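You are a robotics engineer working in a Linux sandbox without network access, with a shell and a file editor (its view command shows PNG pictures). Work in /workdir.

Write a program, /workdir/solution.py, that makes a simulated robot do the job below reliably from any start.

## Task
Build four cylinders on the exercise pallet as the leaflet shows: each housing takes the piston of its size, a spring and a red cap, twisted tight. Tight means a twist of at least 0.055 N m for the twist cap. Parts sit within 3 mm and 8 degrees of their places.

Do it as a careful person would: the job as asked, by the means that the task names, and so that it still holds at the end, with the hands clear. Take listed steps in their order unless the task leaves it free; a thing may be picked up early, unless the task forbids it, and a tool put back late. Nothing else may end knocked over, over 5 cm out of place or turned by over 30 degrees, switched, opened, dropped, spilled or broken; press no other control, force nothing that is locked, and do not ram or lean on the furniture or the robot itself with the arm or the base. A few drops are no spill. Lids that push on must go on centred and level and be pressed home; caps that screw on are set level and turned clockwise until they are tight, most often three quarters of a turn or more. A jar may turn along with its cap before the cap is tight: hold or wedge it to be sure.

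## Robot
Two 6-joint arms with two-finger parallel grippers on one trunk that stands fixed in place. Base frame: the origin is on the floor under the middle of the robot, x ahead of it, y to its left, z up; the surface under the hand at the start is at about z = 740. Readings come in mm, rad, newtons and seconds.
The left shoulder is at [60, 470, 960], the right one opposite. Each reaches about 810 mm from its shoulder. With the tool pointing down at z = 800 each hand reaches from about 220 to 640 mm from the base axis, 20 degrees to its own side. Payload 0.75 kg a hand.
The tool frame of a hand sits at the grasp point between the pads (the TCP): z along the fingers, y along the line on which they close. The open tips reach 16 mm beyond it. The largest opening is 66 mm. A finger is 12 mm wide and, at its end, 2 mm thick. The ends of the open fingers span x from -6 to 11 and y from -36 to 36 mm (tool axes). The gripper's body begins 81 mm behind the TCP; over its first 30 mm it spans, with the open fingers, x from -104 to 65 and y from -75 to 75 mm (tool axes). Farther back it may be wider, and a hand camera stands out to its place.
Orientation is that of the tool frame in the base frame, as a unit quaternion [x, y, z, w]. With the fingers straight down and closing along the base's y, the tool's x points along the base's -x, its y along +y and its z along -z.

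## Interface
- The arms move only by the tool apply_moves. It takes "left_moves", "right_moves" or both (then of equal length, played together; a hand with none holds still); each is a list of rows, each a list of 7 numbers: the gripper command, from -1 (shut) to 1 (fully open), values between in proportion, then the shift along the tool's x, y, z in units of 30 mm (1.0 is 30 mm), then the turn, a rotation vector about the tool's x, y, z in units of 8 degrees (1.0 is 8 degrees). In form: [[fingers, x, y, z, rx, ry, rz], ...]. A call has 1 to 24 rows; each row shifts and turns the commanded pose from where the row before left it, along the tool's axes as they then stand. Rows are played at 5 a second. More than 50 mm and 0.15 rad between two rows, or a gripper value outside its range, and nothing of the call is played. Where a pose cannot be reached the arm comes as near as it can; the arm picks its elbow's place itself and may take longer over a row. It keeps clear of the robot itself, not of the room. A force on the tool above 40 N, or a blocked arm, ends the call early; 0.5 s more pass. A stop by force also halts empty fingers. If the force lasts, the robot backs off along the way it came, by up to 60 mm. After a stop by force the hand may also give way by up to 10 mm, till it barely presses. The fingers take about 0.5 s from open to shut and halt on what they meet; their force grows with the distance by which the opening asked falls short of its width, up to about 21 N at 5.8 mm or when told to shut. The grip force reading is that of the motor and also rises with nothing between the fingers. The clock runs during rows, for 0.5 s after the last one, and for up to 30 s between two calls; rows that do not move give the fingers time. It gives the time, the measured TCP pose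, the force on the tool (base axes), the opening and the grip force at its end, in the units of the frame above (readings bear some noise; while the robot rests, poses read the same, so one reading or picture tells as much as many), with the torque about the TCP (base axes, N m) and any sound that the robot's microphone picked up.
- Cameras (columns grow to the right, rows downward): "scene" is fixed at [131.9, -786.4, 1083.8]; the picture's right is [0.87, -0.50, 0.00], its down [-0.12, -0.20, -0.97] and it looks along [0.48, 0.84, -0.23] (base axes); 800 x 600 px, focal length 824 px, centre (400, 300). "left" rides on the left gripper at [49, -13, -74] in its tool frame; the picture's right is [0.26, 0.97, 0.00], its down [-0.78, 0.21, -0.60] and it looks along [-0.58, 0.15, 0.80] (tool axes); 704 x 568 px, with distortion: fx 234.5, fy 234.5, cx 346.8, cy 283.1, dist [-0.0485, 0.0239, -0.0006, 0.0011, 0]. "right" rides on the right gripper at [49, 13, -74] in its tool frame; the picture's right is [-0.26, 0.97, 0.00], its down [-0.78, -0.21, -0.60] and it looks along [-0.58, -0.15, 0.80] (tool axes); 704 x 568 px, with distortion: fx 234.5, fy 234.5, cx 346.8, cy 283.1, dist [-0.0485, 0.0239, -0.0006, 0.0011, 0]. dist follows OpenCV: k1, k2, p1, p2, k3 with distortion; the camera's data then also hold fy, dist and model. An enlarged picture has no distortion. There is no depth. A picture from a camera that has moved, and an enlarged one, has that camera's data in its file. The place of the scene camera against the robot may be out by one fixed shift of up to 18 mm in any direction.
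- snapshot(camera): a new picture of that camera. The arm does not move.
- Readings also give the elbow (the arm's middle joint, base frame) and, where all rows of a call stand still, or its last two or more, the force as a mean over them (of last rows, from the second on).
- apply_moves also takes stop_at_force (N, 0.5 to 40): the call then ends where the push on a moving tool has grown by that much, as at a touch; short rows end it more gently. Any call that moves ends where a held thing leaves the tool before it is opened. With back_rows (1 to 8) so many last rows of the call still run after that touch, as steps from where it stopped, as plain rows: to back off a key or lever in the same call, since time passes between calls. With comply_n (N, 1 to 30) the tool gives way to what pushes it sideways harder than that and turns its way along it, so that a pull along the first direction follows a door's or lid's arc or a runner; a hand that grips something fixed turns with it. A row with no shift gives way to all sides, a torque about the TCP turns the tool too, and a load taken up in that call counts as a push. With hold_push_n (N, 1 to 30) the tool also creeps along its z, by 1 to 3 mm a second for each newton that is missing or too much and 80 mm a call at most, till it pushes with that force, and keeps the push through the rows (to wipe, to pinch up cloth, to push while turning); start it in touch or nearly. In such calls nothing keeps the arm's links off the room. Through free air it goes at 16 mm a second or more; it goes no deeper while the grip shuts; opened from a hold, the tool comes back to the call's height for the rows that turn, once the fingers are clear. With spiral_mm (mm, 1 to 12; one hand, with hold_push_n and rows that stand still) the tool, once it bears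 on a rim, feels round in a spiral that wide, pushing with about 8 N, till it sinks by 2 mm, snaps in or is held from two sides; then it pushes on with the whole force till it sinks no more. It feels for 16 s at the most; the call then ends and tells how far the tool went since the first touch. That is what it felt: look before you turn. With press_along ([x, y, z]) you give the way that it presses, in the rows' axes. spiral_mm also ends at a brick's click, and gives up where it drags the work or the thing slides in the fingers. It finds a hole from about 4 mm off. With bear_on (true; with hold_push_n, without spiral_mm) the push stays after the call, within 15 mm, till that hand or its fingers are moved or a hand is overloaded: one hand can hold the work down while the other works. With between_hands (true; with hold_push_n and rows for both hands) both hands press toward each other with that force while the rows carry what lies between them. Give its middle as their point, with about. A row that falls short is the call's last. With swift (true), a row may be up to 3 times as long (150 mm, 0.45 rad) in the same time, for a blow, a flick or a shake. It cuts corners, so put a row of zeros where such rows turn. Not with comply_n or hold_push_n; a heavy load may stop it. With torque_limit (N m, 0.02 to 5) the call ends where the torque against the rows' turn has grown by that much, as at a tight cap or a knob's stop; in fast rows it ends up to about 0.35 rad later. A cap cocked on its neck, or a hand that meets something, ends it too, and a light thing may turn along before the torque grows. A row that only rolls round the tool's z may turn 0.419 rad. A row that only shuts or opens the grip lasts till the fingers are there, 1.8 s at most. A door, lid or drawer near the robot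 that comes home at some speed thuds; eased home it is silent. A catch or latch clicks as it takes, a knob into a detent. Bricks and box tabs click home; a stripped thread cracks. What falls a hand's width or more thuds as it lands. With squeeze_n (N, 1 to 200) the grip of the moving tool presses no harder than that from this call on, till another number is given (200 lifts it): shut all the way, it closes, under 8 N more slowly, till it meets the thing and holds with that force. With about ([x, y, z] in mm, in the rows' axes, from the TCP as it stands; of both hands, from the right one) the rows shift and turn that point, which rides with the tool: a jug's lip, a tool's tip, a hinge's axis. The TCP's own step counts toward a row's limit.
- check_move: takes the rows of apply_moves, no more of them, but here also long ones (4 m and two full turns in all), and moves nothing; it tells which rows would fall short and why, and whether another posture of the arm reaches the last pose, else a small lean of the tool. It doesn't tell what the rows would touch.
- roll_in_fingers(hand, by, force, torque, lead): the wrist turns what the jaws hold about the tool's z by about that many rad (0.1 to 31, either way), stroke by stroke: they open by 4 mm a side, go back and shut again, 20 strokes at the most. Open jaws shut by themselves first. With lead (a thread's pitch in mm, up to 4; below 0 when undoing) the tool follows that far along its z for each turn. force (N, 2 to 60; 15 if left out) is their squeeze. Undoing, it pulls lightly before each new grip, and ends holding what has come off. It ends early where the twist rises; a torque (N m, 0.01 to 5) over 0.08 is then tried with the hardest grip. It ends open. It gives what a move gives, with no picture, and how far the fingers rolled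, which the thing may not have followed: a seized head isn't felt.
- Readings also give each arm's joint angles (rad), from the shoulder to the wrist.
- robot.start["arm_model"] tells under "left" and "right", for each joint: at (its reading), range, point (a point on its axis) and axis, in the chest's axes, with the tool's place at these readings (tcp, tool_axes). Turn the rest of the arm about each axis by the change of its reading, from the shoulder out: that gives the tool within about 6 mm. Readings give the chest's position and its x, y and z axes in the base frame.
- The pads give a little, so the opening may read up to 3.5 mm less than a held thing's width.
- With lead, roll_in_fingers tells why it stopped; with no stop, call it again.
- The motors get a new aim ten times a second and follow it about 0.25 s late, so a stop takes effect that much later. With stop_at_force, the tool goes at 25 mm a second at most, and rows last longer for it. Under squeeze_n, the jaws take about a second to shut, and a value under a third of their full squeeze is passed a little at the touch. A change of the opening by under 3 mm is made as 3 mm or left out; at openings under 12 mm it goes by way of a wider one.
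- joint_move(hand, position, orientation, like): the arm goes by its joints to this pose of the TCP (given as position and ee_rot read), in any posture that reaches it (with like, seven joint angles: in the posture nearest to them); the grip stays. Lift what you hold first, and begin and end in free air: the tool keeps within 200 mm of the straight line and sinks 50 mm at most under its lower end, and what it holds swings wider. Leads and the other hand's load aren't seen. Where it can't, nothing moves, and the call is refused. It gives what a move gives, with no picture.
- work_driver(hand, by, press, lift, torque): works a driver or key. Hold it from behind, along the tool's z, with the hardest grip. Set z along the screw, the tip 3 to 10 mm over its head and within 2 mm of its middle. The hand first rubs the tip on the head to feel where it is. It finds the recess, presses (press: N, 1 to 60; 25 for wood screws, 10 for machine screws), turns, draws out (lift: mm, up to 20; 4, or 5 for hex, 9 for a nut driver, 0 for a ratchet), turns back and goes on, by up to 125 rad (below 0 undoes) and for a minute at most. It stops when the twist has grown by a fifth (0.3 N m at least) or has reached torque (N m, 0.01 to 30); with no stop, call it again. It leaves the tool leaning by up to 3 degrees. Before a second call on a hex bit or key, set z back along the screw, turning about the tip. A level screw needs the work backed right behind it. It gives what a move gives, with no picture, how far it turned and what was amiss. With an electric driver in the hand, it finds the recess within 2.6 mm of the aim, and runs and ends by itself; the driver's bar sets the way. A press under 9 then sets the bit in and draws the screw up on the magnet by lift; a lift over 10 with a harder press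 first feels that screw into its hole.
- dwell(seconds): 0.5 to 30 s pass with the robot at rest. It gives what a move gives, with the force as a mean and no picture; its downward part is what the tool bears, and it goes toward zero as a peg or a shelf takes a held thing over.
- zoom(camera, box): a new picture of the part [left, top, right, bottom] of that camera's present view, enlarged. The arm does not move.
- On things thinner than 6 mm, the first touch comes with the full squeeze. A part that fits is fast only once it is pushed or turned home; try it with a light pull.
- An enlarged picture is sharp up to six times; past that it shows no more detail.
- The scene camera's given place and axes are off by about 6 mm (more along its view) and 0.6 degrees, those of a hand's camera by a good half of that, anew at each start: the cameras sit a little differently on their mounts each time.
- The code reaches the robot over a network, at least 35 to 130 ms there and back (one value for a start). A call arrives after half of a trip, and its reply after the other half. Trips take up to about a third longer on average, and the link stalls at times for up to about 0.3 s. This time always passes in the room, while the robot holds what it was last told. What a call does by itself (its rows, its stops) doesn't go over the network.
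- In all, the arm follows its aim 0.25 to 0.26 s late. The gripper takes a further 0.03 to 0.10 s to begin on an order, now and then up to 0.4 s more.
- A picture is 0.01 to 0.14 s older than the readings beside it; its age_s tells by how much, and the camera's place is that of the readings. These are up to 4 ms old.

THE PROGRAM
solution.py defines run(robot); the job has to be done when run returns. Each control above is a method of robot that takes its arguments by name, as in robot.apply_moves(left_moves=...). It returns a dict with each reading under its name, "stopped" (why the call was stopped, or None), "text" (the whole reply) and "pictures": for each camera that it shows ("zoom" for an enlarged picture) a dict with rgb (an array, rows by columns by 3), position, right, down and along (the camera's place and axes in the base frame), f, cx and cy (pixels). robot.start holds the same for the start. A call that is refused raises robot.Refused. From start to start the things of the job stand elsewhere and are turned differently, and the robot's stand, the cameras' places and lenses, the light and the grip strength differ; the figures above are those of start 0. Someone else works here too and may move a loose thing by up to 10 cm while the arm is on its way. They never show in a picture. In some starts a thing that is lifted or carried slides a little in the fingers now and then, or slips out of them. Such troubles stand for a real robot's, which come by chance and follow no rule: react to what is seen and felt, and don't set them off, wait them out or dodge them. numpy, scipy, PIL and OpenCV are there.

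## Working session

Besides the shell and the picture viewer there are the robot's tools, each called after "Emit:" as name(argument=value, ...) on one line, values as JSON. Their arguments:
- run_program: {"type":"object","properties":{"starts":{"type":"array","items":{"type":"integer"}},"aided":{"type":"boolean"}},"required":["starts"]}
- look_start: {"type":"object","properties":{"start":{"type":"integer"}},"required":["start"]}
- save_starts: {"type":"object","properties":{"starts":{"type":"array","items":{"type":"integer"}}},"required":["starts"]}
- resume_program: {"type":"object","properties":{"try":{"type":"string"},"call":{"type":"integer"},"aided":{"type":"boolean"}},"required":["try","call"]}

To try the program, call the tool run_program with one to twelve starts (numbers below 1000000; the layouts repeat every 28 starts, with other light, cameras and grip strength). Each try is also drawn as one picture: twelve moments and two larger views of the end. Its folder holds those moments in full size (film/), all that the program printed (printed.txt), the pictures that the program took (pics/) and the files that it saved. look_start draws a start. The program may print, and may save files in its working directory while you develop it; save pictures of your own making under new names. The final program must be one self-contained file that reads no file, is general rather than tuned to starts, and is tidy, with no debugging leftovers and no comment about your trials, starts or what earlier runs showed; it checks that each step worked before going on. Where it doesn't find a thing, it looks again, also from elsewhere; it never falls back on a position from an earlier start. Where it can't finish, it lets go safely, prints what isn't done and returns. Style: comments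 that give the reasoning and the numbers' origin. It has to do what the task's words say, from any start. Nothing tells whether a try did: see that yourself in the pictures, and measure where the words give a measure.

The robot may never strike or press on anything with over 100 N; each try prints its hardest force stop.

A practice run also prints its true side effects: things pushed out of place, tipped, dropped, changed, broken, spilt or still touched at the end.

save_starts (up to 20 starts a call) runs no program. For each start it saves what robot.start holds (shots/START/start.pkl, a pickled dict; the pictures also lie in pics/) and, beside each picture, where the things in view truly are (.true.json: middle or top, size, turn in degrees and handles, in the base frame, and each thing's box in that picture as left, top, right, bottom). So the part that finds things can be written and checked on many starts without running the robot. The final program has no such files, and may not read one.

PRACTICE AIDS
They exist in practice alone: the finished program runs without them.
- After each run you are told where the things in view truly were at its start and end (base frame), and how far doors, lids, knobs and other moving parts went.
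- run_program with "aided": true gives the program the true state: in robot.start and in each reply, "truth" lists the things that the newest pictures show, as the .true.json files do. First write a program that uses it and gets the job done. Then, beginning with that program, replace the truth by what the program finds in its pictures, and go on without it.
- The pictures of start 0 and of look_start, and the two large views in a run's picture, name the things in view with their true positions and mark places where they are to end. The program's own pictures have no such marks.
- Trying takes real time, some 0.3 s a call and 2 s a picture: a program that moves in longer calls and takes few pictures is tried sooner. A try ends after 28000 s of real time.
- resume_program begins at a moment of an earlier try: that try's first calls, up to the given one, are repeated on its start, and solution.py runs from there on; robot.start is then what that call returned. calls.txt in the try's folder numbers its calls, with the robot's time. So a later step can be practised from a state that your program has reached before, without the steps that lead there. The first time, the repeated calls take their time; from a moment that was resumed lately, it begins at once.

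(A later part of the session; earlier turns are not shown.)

```bash
cd /workdir && cat src/b_vision.py && cat src/g_calibration.py
```

```text
from a_base import *  # DEV
# ---------------------------------------------------------------- shapes
# A shape tells which of its edges a camera sees: points, tangents, and for
# each the direction in which the picture gets brighter (zero if unknown).


def ring(r, z, bright=0, centre=(0, 0), step=1.5):
    n = max(12, int(2 * np.pi * r / step))
    a = np.arange(n) * 2 * np.pi / n
    out = np.c_[np.cos(a), np.sin(a), np.zeros(n)]
    return np.c_[r * out + [*centre, z], np.cross(UP, out), bright * out]


def stroke(a, b, bright=(0, 0, 0), step=1.5):
    a, b = np.asarray(a, float), np.asarray(b, float)
    n = max(2, int(norm(b - a) / step))
    t = (np.arange(n)[:, None] + 0.5) / n
    return np.c_[a + t * (b - a), np.tile([*unit(b - a), *bright], (n, 1))]


class Turned:
    """A part of revolution, z up from its foot. Blocks are (r0, r1, z0, z1),
    rims (r, z, +1 if brighter outside), walls (r, z0, z1). A small rim gets as
    many points as a large one, since it tells as much."""
    freedom = 5

    def __init__(self, colour, blocks, rims, walls, step):
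        self.colour, self.walls, self.step = colour, walls, step
        self.rims = np.concatenate([ring(*r, step=min(step, r[0] / 7)) for r in rims])
        self.radius = max(b[1] for b in blocks)
        self.height = max(b[3] for b in blocks)
        solid = np.zeros((300, 240), np.uint8)  # 0.1 mm cells, z from -2
        for r0, r1, z0, z1 in blocks:
            solid[round(z0 * 10) + 20:round(z1 * 10) + 21, round(r0 * 10):round(r1 * 10) + 1] = 1
        self.solid = cv2.erode(solid, np.ones((5, 5), np.uint8))

    def hides(self, P, eye):
        d = unit(eye - P)
        mid = (([0, 0, self.height / 2] - P) * d).sum(1)
        reach = np.hypot(self.radius, self.height / 2)
        hidden = norm(P + d * np.maximum(mid, 0)[:, None] - [0, 0, self.height / 2], axis=1) < reach
        t = np.maximum(mid[hidden, None] + np.arange(-reach, reach, 0.7), 0.5)
        X = P[hidden, None] + d[hidden, None] * t[..., None]
        i = np.clip(X[..., 2] * 10 + 20.5, 0, 299).astype(int)
        j = np.minimum(np.hypot(X[..., 0], X[..., 1]) * 10 + 0.5, 239).astype(int)
        hidden[hidden] = self.solid[i, j].any(1)
        return hidden

    def edges(self, eye):
        E = [self.rims]
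        for (r, z0, z1), s in itertools.product(self.walls, (1, -1)):
            a = np.arctan2(eye[1], eye[0]) + s * np.arccos(min(1, r / np.hypot(*eye[:2])))
            E.append(stroke(r * level(a) + z0 * UP, r * level(a) + z1 * UP, step=self.step))
        E = np.concatenate(E)
        return E[~self.hides(E[:, :3], eye)]


class Convex:
    """A convex solid that may stand in the line of sight."""

    def __init__(self, corners):
        self.corners = np.array(corners, float)
        self.faces = np.unique(ConvexHull(self.corners).equations.round(6), axis=0)

    def hides(self, P, eye):
        a = P @ self.faces[:, :3].T + self.faces[:, 3]
        b = self.faces[:, :3] @ eye + self.faces[:, 3]
        t = a / np.where(a == b, 1e-9, a - b)
        enter = np.where(a > 0, t, 0).max(1)
        leave = np.where(b > 0, t, 1).min(1)
        return (enter < leave) & ~((a > 0) & (b > 0)).any(1)


def finger_corners(side, width, length):
    """The hand's frame has the tool's axes and its origin midway between the
    fingertips. A fingertip is 10 x 1.5 mm; the slopes of its four faces were
    measured in the hand cameras' pictures."""
    return [[x, side * (width / 2 + y), -d] for d in (0, length)
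            for x in (-5.05 - 0.343 * d, 5.05 + 0.193 * d)
            for y in (0.14 + 0.093 * d, 1.68 + 0.463 * d)]


class Fingers:
    freedom, colour = 3, None

    def __init__(self, width):
        self.width = width
        self.solids = []
        for s in (1, -1):
            self.solids.append(Convex(finger_corners(s, width, 60)))
            self.solids.append(Convex([[x, s * (width / 2 + y), z] for x, z in
                                       ((-22, -46), (14, -46), (-32, -62), (25, -58), (-32, -100), (25, -100))
                                       for y in (7, 28)]))

    def hides(self, P, eye):
        return np.any([c.hides(P, eye) for c in self.solids], 0)

    def edges(self, eye):
        E = []
        for s in (1, -1):
            C = np.array(finger_corners(s, self.width, 25))
            ray = C - eye
            side = np.cross(ray.mean(0), [0, 1, 0])
            flat = np.c_[ray[:, 1], ray @ unit(side)] / (ray @ unit(ray.mean(0)))[:, None]
            hull = ConvexHull(flat).vertices
            for i, j in zip(hull, np.roll(hull, 1)):
                if min(i, j) < 4:  # corners 4 to 7 are only where the model ends
                    out = unit(np.cross(ray[i], ray[j]))
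                    E.append(stroke(C[i], C[j], out * np.sign(out @ (C[i] - C.mean(0))), 0.8))
        return np.concatenate(E)


class Coil:
    """The spring: black wire, so both of its outlines are dark inside."""
    freedom, colour = 6, None
    radius, height, wire = 7.0, 17.45, 0.45

    def __init__(self):
        turn = np.linspace(0, 5.47, 490)
        z = np.interp(turn, [0, 0.72, 4.75, 5.47], [0.45, 1.03, 16.42, 17.0])  # its ends are wound close
        self.line = np.c_[6.55 * np.cos(2 * np.pi * turn), 6.55 * np.sin(2 * np.pi * turn), z]
        self.along = unit(np.gradient(self.line, axis=0))

    def hides(self, P, eye):
        return np.zeros(len(P), bool)

    def edges(self, eye):
        """Only where the ground shows beside the wire; turns that overlap in the picture have no edge between them."""
        line, along = self.line[::3], self.along[::3]
        out = unit(np.cross(along, line - eye))
        E = np.concatenate([np.c_[line + s * self.wire * out, along, s * out] for s in (1, -1)])
        nearest = (unit(E[:, :3] + 0.2 * E[:, 6:] - eye) @ unit(self.line - eye).T).max(1)
        return E[np.sqrt(2 - 2 * np.minimum(nearest, 1)) * norm(E[:, :3] - eye, axis=1) > self.wire + 0.08]


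# ---------------------------------------------------------------- pictures


def colours(rgb, table, s=1.0):
    """Which pixels have which colour. Each is taken relative to the bare table,
    which cancels the camera's cast; the bounds lie in the gaps between the
    clusters that the things form in log(red/green) and log(blue/green).
    A strictness s below 1 lets in highlights and reflections too."""
    red, green, blue = np.moveaxis(np.log((rgb + 6.0) / (table + 6.0)), -1, 0)
    a, b, light = (red - green) / s, (blue - green) / s, (red + green + blue) / 3
    return {"green": (a < -0.3) & (b < -0.1), "blue": b > 0.38, "red": a > 0.85,
            "yellow": (b < -0.6) & (a > 0.1), "brass": (b < -0.48) & (a > 0.1),
            "silver": (abs(a - 0.19 / s) < 0.12 / s ** 2) & (abs(b - 0.07 / s) < 0.13 / s ** 2) & (light > -0.6 / s),
            "table": (np.hypot(a, b) < 0.14) & (light > -0.9), "light": light}


class View:
    """A picture, with its camera's pose (right, down, along as x, y, z) and the
    colour that this camera gives the table."""

    def __init__(self, picture, camera, table):
        self.rgb, self.camera, self.table = picture["rgb"], camera, table
        self.f = picture["f"]
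        self.centre = np.array([picture["cx"], picture["cy"]]) - 0.5
        if np.any(picture.get("dist", 0)):
            K = np.array([[self.f, 0, self.centre[0]], [0, picture["fy"], self.centre[1]], [0, 0, 1]])
            flat = K.copy()
            flat[1, 1] = self.f
            self.rgb = cv2.undistort(self.rgb, K, np.array(picture["dist"]), None, flat)
        # The square root evens out the grain between dark and bright parts.
        self.root = np.sqrt(self.rgb.astype(np.float32) + 8)
        self.smooth = cv2.GaussianBlur(self.root, (0, 0), 0.8)
        self.covers = []  # (shape, pose) of things that may stand in the way
        self.maps = {}

    @property
    def eye(self):
        return self.camera[:3, 3]

    def pixel(self, P):
        d = (P - self.eye) @ self.camera[:3, :3]
        return self.centre + self.f * d[..., :2] / np.maximum(d[..., 2:], 1.0)

    def ray(self, uv):
        xy = (np.asarray(uv, float) - self.centre) / self.f
        return np.concatenate([xy, np.ones_like(xy[..., :1])], -1) @ self.camera[:3, :3].T

    def depth(self, p):
        return (p - self.eye) @ self.camera[:3, 2]

    def sample(self, image, uv):
        uv = uv.astype(np.float32)
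        return cv2.remap(image, uv[..., 0], uv[..., 1], cv2.INTER_LINEAR, borderMode=cv2.BORDER_REPLICATE)

    def shows(self, P):
        uv = self.pixel(P)
        seen = (uv > 3).all(1) & (uv < np.array(self.rgb.shape[1::-1]) - 4).all(1) & (self.depth(P) > 15)
        for shape, T in self.covers:
            if seen.any():
                back = inv(T)
                seen[seen] = ~shape.hides(apply(back, P[seen]), apply(back, self.eye))
        return seen

    def outline(self, shape, T, every=1):
        """The visible edges: points, pixels, normals and signs of contrast."""
        E = shape.edges(apply(inv(T), self.eye))[::every]
        P = apply(T, E[:, :3])
        seen = self.shows(P)
        E, P = E[seen], P[seen]
        uv = self.pixel(P)
        t = unit(self.pixel(P + 0.05 * E[:, 3:6] @ T[:3, :3].T) - uv)
        n = np.c_[-t[:, 1], t[:, 0]]
        sign = np.sign(((self.pixel(P + 0.05 * E[:, 6:] @ T[:3, :3].T) - uv) * n).sum(1))
        return P, uv, n, sign

    def beside(self, colour):
        """1 within 3 pixels of this colour, else 0: only there can a part's edge be."""
        if colour not in self.maps:
            mask = np.ones(self.rgb.shape[:2], np.uint8)
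            if colour:
                mask &= colours(self.smooth ** 2 - 8, self.table, 0.45)[colour]
            self.maps[colour] = cv2.dilate(cv2.medianBlur(mask, 3), np.ones((7, 7), np.uint8)).astype(np.float32)
        return self.maps[colour]

    def edge_maps(self, scale, pad, colour):
        """How well an edge fits at each pixel of the shrunk picture: 16
        directions of rising brightness, then 8 of any change of colour."""
        if (scale, pad, colour) not in self.maps:
            im = cv2.resize(self.root, None, fx=scale, fy=scale, interpolation=cv2.INTER_AREA)
            im = cv2.GaussianBlur(im, (0, 0), 0.6)
            gx, gy = (cv2.Sobel(im, cv2.CV_32F, *k, scale=0.125) for k in ((1, 0), (0, 1)))
            whole = (gx ** 2 + gy ** 2).mean(2) + 1e-6
            full = 255 * (cv2.resize(self.beside(colour), im.shape[1::-1], interpolation=cv2.INTER_AREA) > 0.3)
            maps = []
            for k in range(24):
                g = gx * np.cos(k * np.pi / 8) + gy * np.sin(k * np.pi / 8)
                g = np.maximum(g.mean(2), 0) ** 2 if k < 16 else (g ** 2).mean(2)
                m = (full * g / (g + 0.04) * (g / whole) ** 3).astype(np.uint8)
                m = cv2.blur(cv2.dilate(m, np.ones((2, 2), np.uint8), anchor=(0, 0)), (2, 2))
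                maps.append(np.pad(m, pad))
            self.maps[scale, pad, colour] = np.array(maps)
        return self.maps[scale, pad, colour]

    def search(self, shape, guesses, reach, grain, keep=6):
        """Slide each guessed pose over the picture by up to reach mm, in steps
        of about grain mm; the best (score, pose) pairs."""
        per_mm = self.f / max(self.depth(guesses[0][:3, 3]), 30)
        scale = min(1.0, round(1 / (grain * per_mm), 2))
        r = int(reach * per_mm * scale) + 1
        windows = sliding_window_view(self.edge_maps(scale, r + 1, shape.colour), (2 * r + 1,) * 2, (1, 2))
        found = []
        for T in guesses:
            P, uv, n, sign = self.outline(shape, T, 2)
            if len(P) < 15:
                continue
            way = np.round(np.arctan2(n[:, 1], n[:, 0]) / (np.pi / 8)).astype(int)
            way = np.where(sign == 0, 16 + way % 8, (way + 8 * (sign < 0)) % 16)
            u, v = np.round((uv + 0.5) * scale + 0.5).astype(int).T
            score = windows[way, v, u].sum(0, dtype=np.uint32)
            dv, du = np.unravel_index(score.argmax(), score.shape)
            mid = P.mean(0)
            now, then = self.ray(self.pixel(mid)), self.ray(self.pixel(mid) + np.array([du - r, dv - r]) / scale)
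            found.append((score.max() / 255 / (len(P) + 10), shifted(T, (then - now) * self.depth(mid))))
        return sorted(found, key=SCORE, reverse=True)[:keep]

    def refine(self, shape, T, spans=(8, 5, 3, 2), freedom=None):
        """Pull the shape's edges onto the picture's, looking ever fewer pixels
        to each side. Gives the share of its edges that were found, and the pose."""
        free = freedom or shape.freedom
        score = 0.0
        for span in spans:
            P, uv, n, sign = self.outline(shape, T)
            if len(P) < 15:
                return 0.0, T
            o = np.arange(-1.5 * span - 1, 1.5 * span + 1.1, 0.5)
            line = uv[:, None] + n[:, None] * o[:, None]
            along = np.c_[n[:, 1], -n[:, 0]][:, None]
            profile = sum(self.sample(self.smooth, line + k * along) for k in (-1.5, 0, 1.5)) / 3
            step = profile[:, 2:] - profile[:, :-2]
            g = np.where(sign[:, None] == 0, np.sqrt((step ** 2).mean(2)), sign[:, None] * step.mean(2))
            before, here, after = g[:, :-2], g[:, 1:-1], g[:, 2:]
            peak = np.maximum(here - 0.04, 0) ** 2 * (here > before) * (here >= after)
            strength = peak / (peak + 0.1 ** 2) * self.sample(self.beside(shape.colour), line[:, 2:-2])
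            place = o[2:-2] + np.clip(0.25 * (before - after) / np.minimum(before - 2 * here + after, -1e-6), -0.25, 0.25)
            J = np.stack([((self.pixel(P + 0.01 * d) - uv) * n).sum(1) * 100 for d in np.eye(3)], 1)
            mid = P.mean(0)
            J = np.c_[J, np.cross(P - mid, J) @ T[:3, :3]][:, :free]
            if free == 5:  # a part of revolution must tip about a point of its axis
                mid = T[:3, 3] + T[:3, 2] * ((mid - T[:3, 3]) @ T[:3, 2])
                J[:, 3:] = (np.cross(P - mid, J[:, :3]) @ T[:3, :3])[:, :2]
            x, rows = np.zeros(free), np.arange(len(P))
            for _ in range(6):
                miss = place - (J @ x)[:, None]
                weight = strength * np.exp(-0.5 * (miss / (0.55 * span)) ** 2)
                best = weight.argmax(1)
                w, miss = weight[rows, best], miss[rows, best]
                x += np.linalg.solve((J.T * w) @ J + np.diag([0.05] * 3 + [10.0] * 3)[:free, :free], (J.T * w) @ miss)
            x = np.r_[x, np.zeros(6 - free)]
            T = shifted(turned(T, rot(T[:3, :3] @ x[3:]), mid), x[:3])
            score = w.sum() / (len(w) + 10)
            self.last = P, uv, n, miss, w  # DEV
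        return score, T

    def find(self, shape, guesses, reach, grain, keep=6, freedom=None):
        """The best (score, pose) near these guesses. A wide pull can lead edges that lie
        close together astray, so the best slides are also tried with a narrow one."""
        slid = [T for _, T in self.search(shape, guesses, reach, grain, keep)]
        rough = sorted((self.refine(shape, T, (10, 7, 4), freedom) for T in slid), key=SCORE, reverse=True)
        fine = [self.refine(shape, T, (4, 3, 2), freedom) for _, T in rough[:3]]
        fine += [self.refine(shape, T, (2, 2, 2), freedom) for T in slid[:3]]
        return max(fine, key=SCORE, default=(0.0, guesses[0]))

    def at_depths(self, guesses, mid, steps):
        """The guesses moved along the line of sight by these many mm."""
        return [shifted(T, d * unit(apply(T, mid) - self.eye)) for T in guesses for d in steps]
from f_finding import *  # DEV
# ---------------------------------------------------------------- calibration
# The readings are degrees away from the truth. The errors behave like fixed
# offsets of the joints, so a few looks at the pallet find them for this start.


class Unfinished(Exception):
    """The job cannot go on."""


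def viewpoint(arm, p):
    """A pose from which the camera looks down on p from 240 mm, clear of the fingers."""
    for lean in range(10, 50, 5):
        R = leaning(arm.bearing(p), lean * DEG)
        H = pose(R, p - R @ (arm.mount()[:3, 3] + 240 * about_y(-7 * DEG)[:, 2]))
        if arm.reaches(H) and apply(H, hand_points(66))[:, 0].min() > BODY:
            return H
    return None


def sweep(arm, H):
    arm.follow(arm.arc(arm.joints(H)))


def see_own_fingers(arm):
    """Find where the camera sits against the fingertips."""
    offsets = []
    for opening in (20, 40, 30, 50):
        arm.fingers(opening)
        view = arm.look(arm.hand[:3, 3], 52)
        view.covers = []
        guesses = view.at_depths([arm.hand], np.zeros(3), np.arange(-12, 13, 2))
        score, T = view.find(Fingers(arm.width), guesses, 15, 0.4)
        note("fingers", arm.side, score, (inv(arm.hand) @ T)[:3, 3])  # DEV
        if score > 0.5:
            offsets.append((inv(arm.hand) @ T)[:3, 3])
        if len(offsets) == 2:
            arm.given_mount = shifted(arm.given_mount, -np.mean(offsets, 0))
            return arm.fingers(66)
    raise Unfinished(f"the {arm.side} camera does not show its fingers")


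def see_table(arm):
    """Take the colour of the bare table under the hand."""
    ground = Ground(arm.look(), np.array([*arm.hand[:2, 3], TABLE]), 60)
    arm.table = np.median(ground.rgb[ground.seen], 0)


def seek_pallet(view, places):
    """Fit the pallet near one of these places, allowing for an arm that is not yet calibrated."""
    def fit(p, reach):
        guesses = [G for turn in range(-9, 10, 3) for G in tipped(pose(about_z(turn * DEG), p), np.zeros(3), ((0, 1), (4, 4)))]
        score, T = view.find(PALLET, view.at_depths(guesses, np.zeros(3), (-14, -7, 0, 7, 14)), reach, 1.5, keep=8)
        # Two pockets alone would also fit one row further on, so most of the plate must show.
        return score * min(1, view.shows(apply(T, PALLET.top[:, :3])).mean() / 0.8), T

    score, T = max((fit(p, 45) for p in places), key=SCORE)
    # Away from where a search began the perspective is another, so it begins anew where it ended.
    again = fit(view.eye + (T[:3, 3] - view.eye) * (PLATE - view.eye[2]) / (T[2, 3] - view.eye[2]), 15)
    return max((score, T), again, key=SCORE)


def find_pallet(arm):
    """Look down on the table in front of the trunk, from the middle outward.
    Gives the picture that shows the pallet, and its pose."""
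    for x, y in itertools.product((520, 420, 620), (40, 150, -70)):
        H = viewpoint(arm, np.array([x, y, TABLE + 25]))
        if H is not None:
            sweep(arm, H)
            view = arm.look([x, y, PLATE], 150)
            score, T = seek_pallet(view, [np.array([x, y + dy, PLATE]) for dy in (0, 50, -50)])
            note("pallet", score, T[:3, 3], rotvec(T[:3, :3]) / DEG)  # DEV
            if score > 0.55:
                return view, T
    raise Unfinished(f"the {arm.side} camera did not find the pallet")


def adjust(arms, sightings, pallet):
    """Choose both arms' errors and the pallet's place so that all sightings
    (arm, joints, pallet in the camera's frame) agree. Gives the pallet's pose."""
    spread = np.r_[[3 * DEG] * 3, [6 * DEG] * 3, [DEG] * 3, [3.0] * 3]  # of the errors, weighed against 1 mm

    def pallet_at(x):
        return pose(about_z(x[26]), [x[24], x[25], PLATE])

    def misses(x):
        out = [x[:12] / spread, x[12:24] / spread]
        for arm, q, seen in sightings:
            errors = x[12 * arms.index(arm):][:12]
            H = arm.hand_at(q, errors)
            off = pallet_at(x) @ inv(H @ arm.mount(errors) @ seen)
            out += [apply(off, H[:3, 3]) - H[:3, 3], 2.5 * rotvec(off[:3, :3]) / DEG]
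        return np.concatenate(out)

    start = np.r_[arms[0].errors, arms[1].errors, pallet[:2, 3], np.arctan2(pallet[1, 0], pallet[0, 0])]
    fit = least_squares(misses, start, loss="soft_l1", x_scale="jac")
    arms[0].errors, arms[1].errors = fit.x[:12], fit.x[12:24]
    adjust.rms = np.sqrt(np.mean(fit.fun[24:] ** 2))  # DEV
    return pallet_at(fit.x)


def calibrate(arms):
    """Gives the pallet's pose. The first arm ends at home, the second over the pallet."""
    for arm in arms:
        sweep(arm, arm.home)
        see_table(arm)
        see_own_fingers(arm)
    sightings = []
    for arm in arms:
        view, T = find_pallet(arm)
        sightings.append((arm, arm.q, inv(view.camera) @ T))
        pallet, count = adjust(arms, sightings, T), 0
        # Turn, lean and roll in degrees, and height: each works other joints.
        for turn, lean, roll, height in ((0, 25, 35, 70), (0, 25, -35, 70), (-30, 42, 0, 60), (30, 42, 0, 60),
                                         (0, 30, 0, 60), (15, 35, 15, 80), (-15, 35, -15, 80)):
            R = leaning(arm.bearing(pallet[:3, 3]) + turn * DEG, lean * DEG, roll * DEG)
            H = pose(R, pallet[:3, 3] - R @ [15, 0, height / np.cos(lean * DEG)])
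            if count < 4 and arm.reaches(H):
                sweep(arm, H)
                view = arm.look(pallet[:3, 3], 100)
                score, T = view.find(PALLET, [pallet], 15, 1.0)
                if score < 0.65:
                    score, T = seek_pallet(view, [pallet[:3, 3]])
                note("pallet", arm.side, score, T[:3, 3], rotvec(T[:3, :3]) / DEG)  # DEV
                if score > 0.55:
                    sightings.append((arm, arm.q, inv(view.camera) @ T))
                    pallet, count = adjust(arms, sightings, pallet), count + 1
        if count < 3:
            raise Unfinished(f"the {arm.side} camera did not make out the pallet")
        if arm is arms[0]:
            sweep(arm, arm.home)
    note("calibrated", adjust.rms, pallet[:3, 3], np.arctan2(pallet[1, 0], pallet[0, 0]) / DEG, [a.errors[:9] / DEG for a in arms])  # DEV
    return pallet
```

```bash
cd /workdir && cat devrun.py go.sh sm.sh L.sh ed.py build.py t76.py dv.py; cat solution.py
```

```text
# dev harness
import sys; sys.path.insert(0,'/workdir/src')
import pickle,os,glob,json,time,traceback
import a_base
from i_job import *
import c_parts
TIMES=[]
SHAPES={**{k.name:k.shape for k in KINDS},**{k.name+' bulk':k.bulk for k in KINDS},'pallet':PALLET,'blue end':ROD_ENDS[BLUE],'brass end':ROD_ENDS[BRASS]}
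a_base.NAMES.update({id(S):n for n,S in SHAPES.items()})
KIND={k.name:k for k in KINDS}
def loadview(path):
    d=np.load(path); covers,items,extra=pickle.loads(d['rest'].tobytes())
    v=View(dict(rgb=cv2.imdecode(d['png'],1),f=float(d['f']),cx=d['centre'][0]+.5,cy=d['centre'][1]+.5),d['camera'],d['table'])
    v.covers=[(SHAPES[n] if isinstance(n,str) else Fingers(n),T) for n,T in covers]
    return v,items,extra
class Counted:
    def __init__(s,robot,n=0): s.__dict__.update(r=robot,n=n,start=robot.start,Refused=robot.Refused)
    def __getattr__(s,name):
        if name.startswith('__'): raise AttributeError(name)
        def f(**k):
            if s.n>LIMIT[0]: raise Stop()
            s.n+=1; t=time.time(); r=getattr(s.r,name)(**k); rows=len(k.get('left_moves',k.get('right_moves',[])))
            TIMES.append((name,rows,time.time()-t,len(r.get('pictures',{}))))
            if r.get('stopped'): note('STOPPED',r['stopped'])
            if 'truth' in r and name=='zoom': TRUTH[0]=r['truth']
            if r.get('sound'): note('SOUND',r['sound'])
            return r
        return f
    def __getstate__(s): return {'n':s.n}
    def __setstate__(s,d): s.__dict__.update(d)
TRUTH=[None]
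_note=a_base.note
def true_line(near):
    T=TRUTH[0]
    if T is None: return ''
    things=T['things'] if isinstance(T,dict) else T
    D={t['name'].split()[-1]:t for t in things if norm(np.array(t['centre'][:2])-near[:2])<30}
    s=' '.join(f"{k}{np.array(t['centre'][:2],int)} t{t['tilt']} z{np.array(t['foot_top_z'],int)}" for k,t in D.items() if k in('cap','housing'))
    return s+(' yaw %d REL %d'%(D['housing']['yaw'],(D['cap']['yaw']-D['housing']['yaw'])%360) if 'cap' in D and 'housing' in D else '')
_look=Arm.look
def look(arm,point=None,half=None):
    v=_look(arm,point,half)
    if point is not None and TRUTH[0] is not None and 800<point[2]<830:
        s=true_line(np.array(point))
        if 'REL' in s: note('      TRUE',s)
    return v
Arm.look=look
class Stop(BaseException): pass
class Pk(pickle.Pickler):
    def persistent_id(s,o): return o.name if isinstance(o,Kind) else None
class Un(pickle.Unpickler):
    def find_class(s,m,n): return super().find_class('i_job' if n=='Part' else m,n)
    def persistent_load(s,n): return [k for k in KINDS if k.name==n][0]
STOP=[None]; LIMIT=[10**6]; BUDGET=[170]; T0=time.time()
def checkpoint(job,name):
    rb=job.arms[0].robot
    for a in job.arms: a.reply={k:v for k,v in a.reply.items() if k!='pictures'}
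    with open(f"ck_{name.replace(' ','_')}.pkl",'wb') as f: Pk(f).dump(job)
    note('=====',name,'t',int(job.arm.reply['time_s']),'real',int(time.time()-T0))
    LIMIT[0]=rb.n+BUDGET[0]
    if STOP[0] and name.startswith(STOP[0]): raise Stop()
Job.checkpoint=checkpoint
def load(path):
    return Un(open(path if path.startswith('/') else '/workdir/runs/'+path,'rb')).load()
def start_no(): return int(os.getcwd().split('start')[-1].split('_')[0])
def main(robot,resume=None,stop=None,work=None):
    STOP[0]=stop
    if resume:
        job=load(resume); rb=job.arms[0].robot; rb.__dict__.update(r=robot,start=robot.start,Refused=robot.Refused)
    else:
        rb=Counted(robot); job=Job(rb)
    a_base.ROBOT[0]=rb
    try:
        (work or Job.work)(job); job.leave(); job.report(); print('DONE')
    except Stop: print('stop')
    except Exception:
        e=traceback.format_exc(); note(e); print(e[-200:])
    for n in {t[0] for t in TIMES}: note(n,len([t for t in TIMES if t[0]==n]),'rows',sum(t[1] for t in TIMES if t[0]==n),'time',sum(t[2] for t in TIMES if t[0]==n))
    note('cpu',time.process_time())
    print('calls',rb.n,'real',int(time.time()-T0))
#!/bin/bash
# go.sh [resume-run ck] stop
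if [ $# -ge 3 ]; then R="resume='$1/ck_$2.pkl',"; grep "===== ${2//_/ }" runs/$1/log.txt; S=$3; else R=""; S=$1; fi
printf "import sys; sys.path.insert(0,'/workdir')\nimport devrun\ndef run(robot): devrun.main(robot,${R}stop='$S')\n" > /workdir/solution.py
cd /workdir; python3 -c "import devrun"
#!/bin/bash
for d in /workdir/runs/${1}_*; do echo "## $(basename $d) $(grep '=====' $d/log.txt | tail -1) $(grep cpu $d/log.txt | cut -d' ' -f2-)"; grep "MISHAP\|STOPPED\|SOUND\|GONE\|astray\|False\|Error\|Unfinished\|spare -\|LAG\|set down" $d/log.txt | cut -c1-${2:-110} | uniq -f1 | head -${3:-14}; grep GAIN $d/log.txt | cut -d' ' -f4- | tr '\n' '|'; echo; done
#!/bin/bash
# L.sh RUN_startS from to [drop-regex]
echo "## $1"; awk -v a=$2 -v b=$3 '{n=substr($1,2)+0; if(n>=a&&n<=b)print}' /workdir/runs/$1/log.txt | grep -v "travel\|recognise [a-z ]* 0\.[0-4]\|home \[\|${4:-zzzz}" | cut -c1-${5:-140} | tr -s ' '
def sub(p,*pairs):
    p='/workdir/src/'+p; s=open(p).read()
    for a,b in pairs:
        assert s.count(a)==1,(p,a,s.count(a))
        s=s.replace(a,b)
    open(p,'w').write(s)
def block(p,start,end,new):
    p='/workdir/src/'+p; s=open(p).read(); assert s.count(start)==1,(p,start,s.count(start)); i=s.index(start); j=s.index(end,i) if end else len(s)
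    open(p,'w').write(s[:i]+new+s[j:])
import re,glob
out=['''"""Builds four cylinders on the exercise pallet: housings, pistons, springs, then caps twisted tight.

The arms are soft and their readings are degrees off, so the program first calibrates each arm and its
camera on the pallet. It finds parts by colour, fits their outlines in enlarged pictures, and measures
each again before it grasps it, in the fingers, and in its place. Lengths are in mm, in the base frame.
"""
''']
for f in sorted(glob.glob('/workdir/src/[a-z]_*.py')):
    s=re.sub(r'# DEV-BEGIN.*?# DEV-END\n','',open(f).read(),flags=re.S)
    s=''.join(l for l in s.splitlines(True) if not l.rstrip().endswith('# DEV'))
    s=s.replace('#FINAL ','').replace(' as mishap:',':')
    out.append(s.strip('\n')+'\n')
open('/workdir/final.py','w').write(out[0]+'\n\n'.join(out[1:]))
from dv import *
from scipy.optimize import minimize
def shape(r1,r2,z1,r3,z3):
    return Turned("red", [(4.9, 20, 4.4, 7.2), (5.2, 19.2, 4.4, 8), (r2, r1, z1, 7.2),(4.9,r3,z3,7.2)],
       [(20, 4.4, 0), (20, 7.2, 0), (4.9, 7.4, 1),(r1,z1,0),(r2,z1,0),(r3,z3,0),(4.9,z3,0)], [(20, 4.4, 7.2)], 1.5)
V=[]
for n,t in((674,'rec'),(677,'rec'),(680,'watch'),(684,'watch'),(703,'astray'),(706,'watch')):
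    v,items,_=loadview('runs/054_start274/x%04d_%s.npz'%(n,t)); T=items[0][1]@pose(about_y(np.pi),[0,0,11.6]); V.append([v,T])
x=np.array([14.3,12.9,0,7.6,2.6])
for it in range(3):
    S=shape(*x)
    for e in V: s,e[1]=e[0].find(S,e[0].at_depths([e[1]],np.zeros(3),(-2,0,2)),3,.5); print('%.2f'%s,end=' ')
    for i in range(5):
        c=[(np.mean([v.refine(shape(*(x+d*np.eye(5)[i])),T,(2,))[0] for v,T in V]),d) for d in(-.6,-.3,-.12,0,.12,.3,.6)]
        x[i]+=max(c)[1]
    print(x.round(2).tolist())
montage([overlay(v,shape(*x),T,400) for v,T in V[::2]+V[3:4]],'v/m.png',4)
print([Part(CAP,T).lowest.round(1) for v,T in V])
from devrun import *
from montage import montage
def overlay(v,S,T,size=560,mask=False,label=''):
    s,T2=v.refine(S,T,(2,)); P,uv,n,miss,w=v.last
    c=(uv.min(0)+uv.max(0))/2; h=max(np.ptp(uv,axis=0).max()*.62,50); k=size/(2*h)
    M=np.array([[k,0,size/2-k*c[0]],[0,k,size/2-k*c[1]]])
    rgb=(255*(v.rgb/255.)**.7).astype(np.uint8)
    if mask and S.colour: rgb=np.where(v.beside(S.colour)[...,None]>0,rgb,rgb//2+np.array([0,50,60],np.uint8))
    im=cv2.warpAffine(rgb[:,:,::-1].copy(),M,(size,size),flags=cv2.INTER_CUBIC)
    for u,ww in zip(uv,w): cv2.circle(im,tuple(np.round(M@[*u,1]).astype(int)),2,(0,int(255*ww),int(255*(1-ww))),-1)
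    cv2.putText(im,'%s %.2f n%d'%(label,s,len(w)),(5,18),0,.55,(255,255,255),2)
    return im
import sys; sys.path.insert(0,'/workdir')
import devrun
def run(robot): devrun.main(robot,stop='zzz')
```

```bash
cd /workdir && cp -r src src_bak_054 && grep -h "STOPPED" runs/05*/log.txt | cut -c1-200 | head; ./L.sh 054_start277 1 200 | grep -i "brass\|yellow" | head -30; ls runs/054_start277 | head -5; ./L.sh 054_start271 140 215 "housing " | head -50
```

```text
#675 STOPPED stopped in row 19 (right hand): the held thing left the tool; the commanded pose is now the measured one
#653 STOPPED stopped in row 1 (right hand): the force on the tool passed its limit at 40 N (the readings are from after the stop); the commanded pose is now the measured one
#647 STOPPED stopped in row 9 (right hand): the held thing left the tool; the commanded pose is now the measured one
#667 STOPPED stopped in row 4 (right hand): the held thing left the tool; the commanded pose is now the measured one
#480 STOPPED stopped in row 13 (right hand): the held thing left the tool; the commanded pose is now the measured one
#46 recognise brass piston 0.59 [611.2 203.3 762.7] tilt 90.91 low 755.13 tint 0.86
#72 recognise brass piston 0.74 [686.8 176. 750.5] tilt 100.83 low 744.00 tint 0.91
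calls.txt
ck_0_far_left.pkl
ck_0_far_right.pkl
film
film.png
## 054_start271
#140 held 0.82 slid [-0.6 -0.2 -0.2] swung 0.33 pitch 19.58 w 38.80 y -0.11
#142 lower [-3.6 0. 7. ] push 0.00
#143 lower [-2.9 -0.2 4.7] push -0.31
#144 lower [-1.1 0. 3.1] push 0.09
#145 lower [-0.3 -0. 1.7] push 0.41
#146 held 0.79 slid [ 0.1 -0. -0.1] swung 0.09 pitch 19.65 w 38.80 y -0.13
#146 down [-0.4 -0.1 1.8] spare 1.18 tilt [ 4.2 -0.5]
#149 ===== 1 far left t 226 real 414
#152 recognise brass piston 0.82 [573.3 338.2 764.6] tilt 0.73 low 752.30 tint 1.00
#152 grasp left cost 1.48 lean 30.00 pitch 30.00 way [ 0.6 0. -1. ] span 8.50 open 24.50
#154 watch brass piston 0.79 moved [ 0.4 0.6 -3.5] tilt 1.50 low 748.69
#158 watch brass piston 0.72 moved [-0.1 -0.5 -0.8] tilt 1.50 low 747.94
#159 shut miss [ 0.1 -0.2 1.2] w 7.40
#162 held 0.73 slid [-0.7 -0.2 0.4] swung 1.35 pitch 28.90 w 7.40 y -0.25
#165 lower [-3.6 0.2 25.6] push 0.00
#166 lower [-3.5 0.2 25.1] push 1.50
#167 lower [-3. 0.2 24.2] push 2.60
#168 lower [-1.3 0.2 23.9] push 2.61
#169 lower [-0.1 0.1 20.9] push -0.10
#170 lower [ 0. 0.1 19.7] push 0.70
#171 lower [ 0.7 0.3 17.5] push 0.49
#172 lower [ 0.9 0.3 17.5] push 1.49
#173 lower [ 0.8 0. 16.9] push 1.89
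#174 held 0.67 slid [0. 0. 0.] swung 0.00 pitch 28.90 w 7.40 y -0.25
#174 down [ 0.8 0. 16.9] spare 2.07 tilt [ 4. -0.4]
#178 seated? brass piston False 0.39 [ 4.3 -0.1 6.6] tilt 0.00
#181 seated? brass piston False 0.41 [ 4.4 -0.3 6.3] tilt 0.00
#182 astray 0.74 [-1.4 0.5 9.9] tilt 17.03
#182 MISHAP no way to grasp the brass piston
#184 MISHAP no way to grasp the brass piston
#185 MISHAP no way to grasp the brass piston
#186 MISHAP no way to grasp the brass piston
#187 MISHAP no way to grasp the brass piston
#188 MISHAP no way to grasp the brass piston
#189 MISHAP no way to grasp the brass piston
#190 MISHAP no way to grasp the brass piston
#191 MISHAP no way to grasp the brass piston
#192 MISHAP no way to grasp the brass piston
#193 MISHAP no way to grasp the brass piston
#194 MISHAP no way to grasp the brass piston
#195 MISHAP no way to grasp the brass piston
#196 MISHAP no way to grasp the brass piston
#197 MISHAP no way to grasp the brass piston
#198 MISHAP no way to grasp the brass piston
#199 MISHAP no way to grasp the brass piston
#200 MISHAP no way to grasp the brass piston
#201 MISHAP no way to grasp the brass piston
#202 MISHAP no way to grasp the brass piston
#203 MISHAP no way to grasp the brass piston
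```

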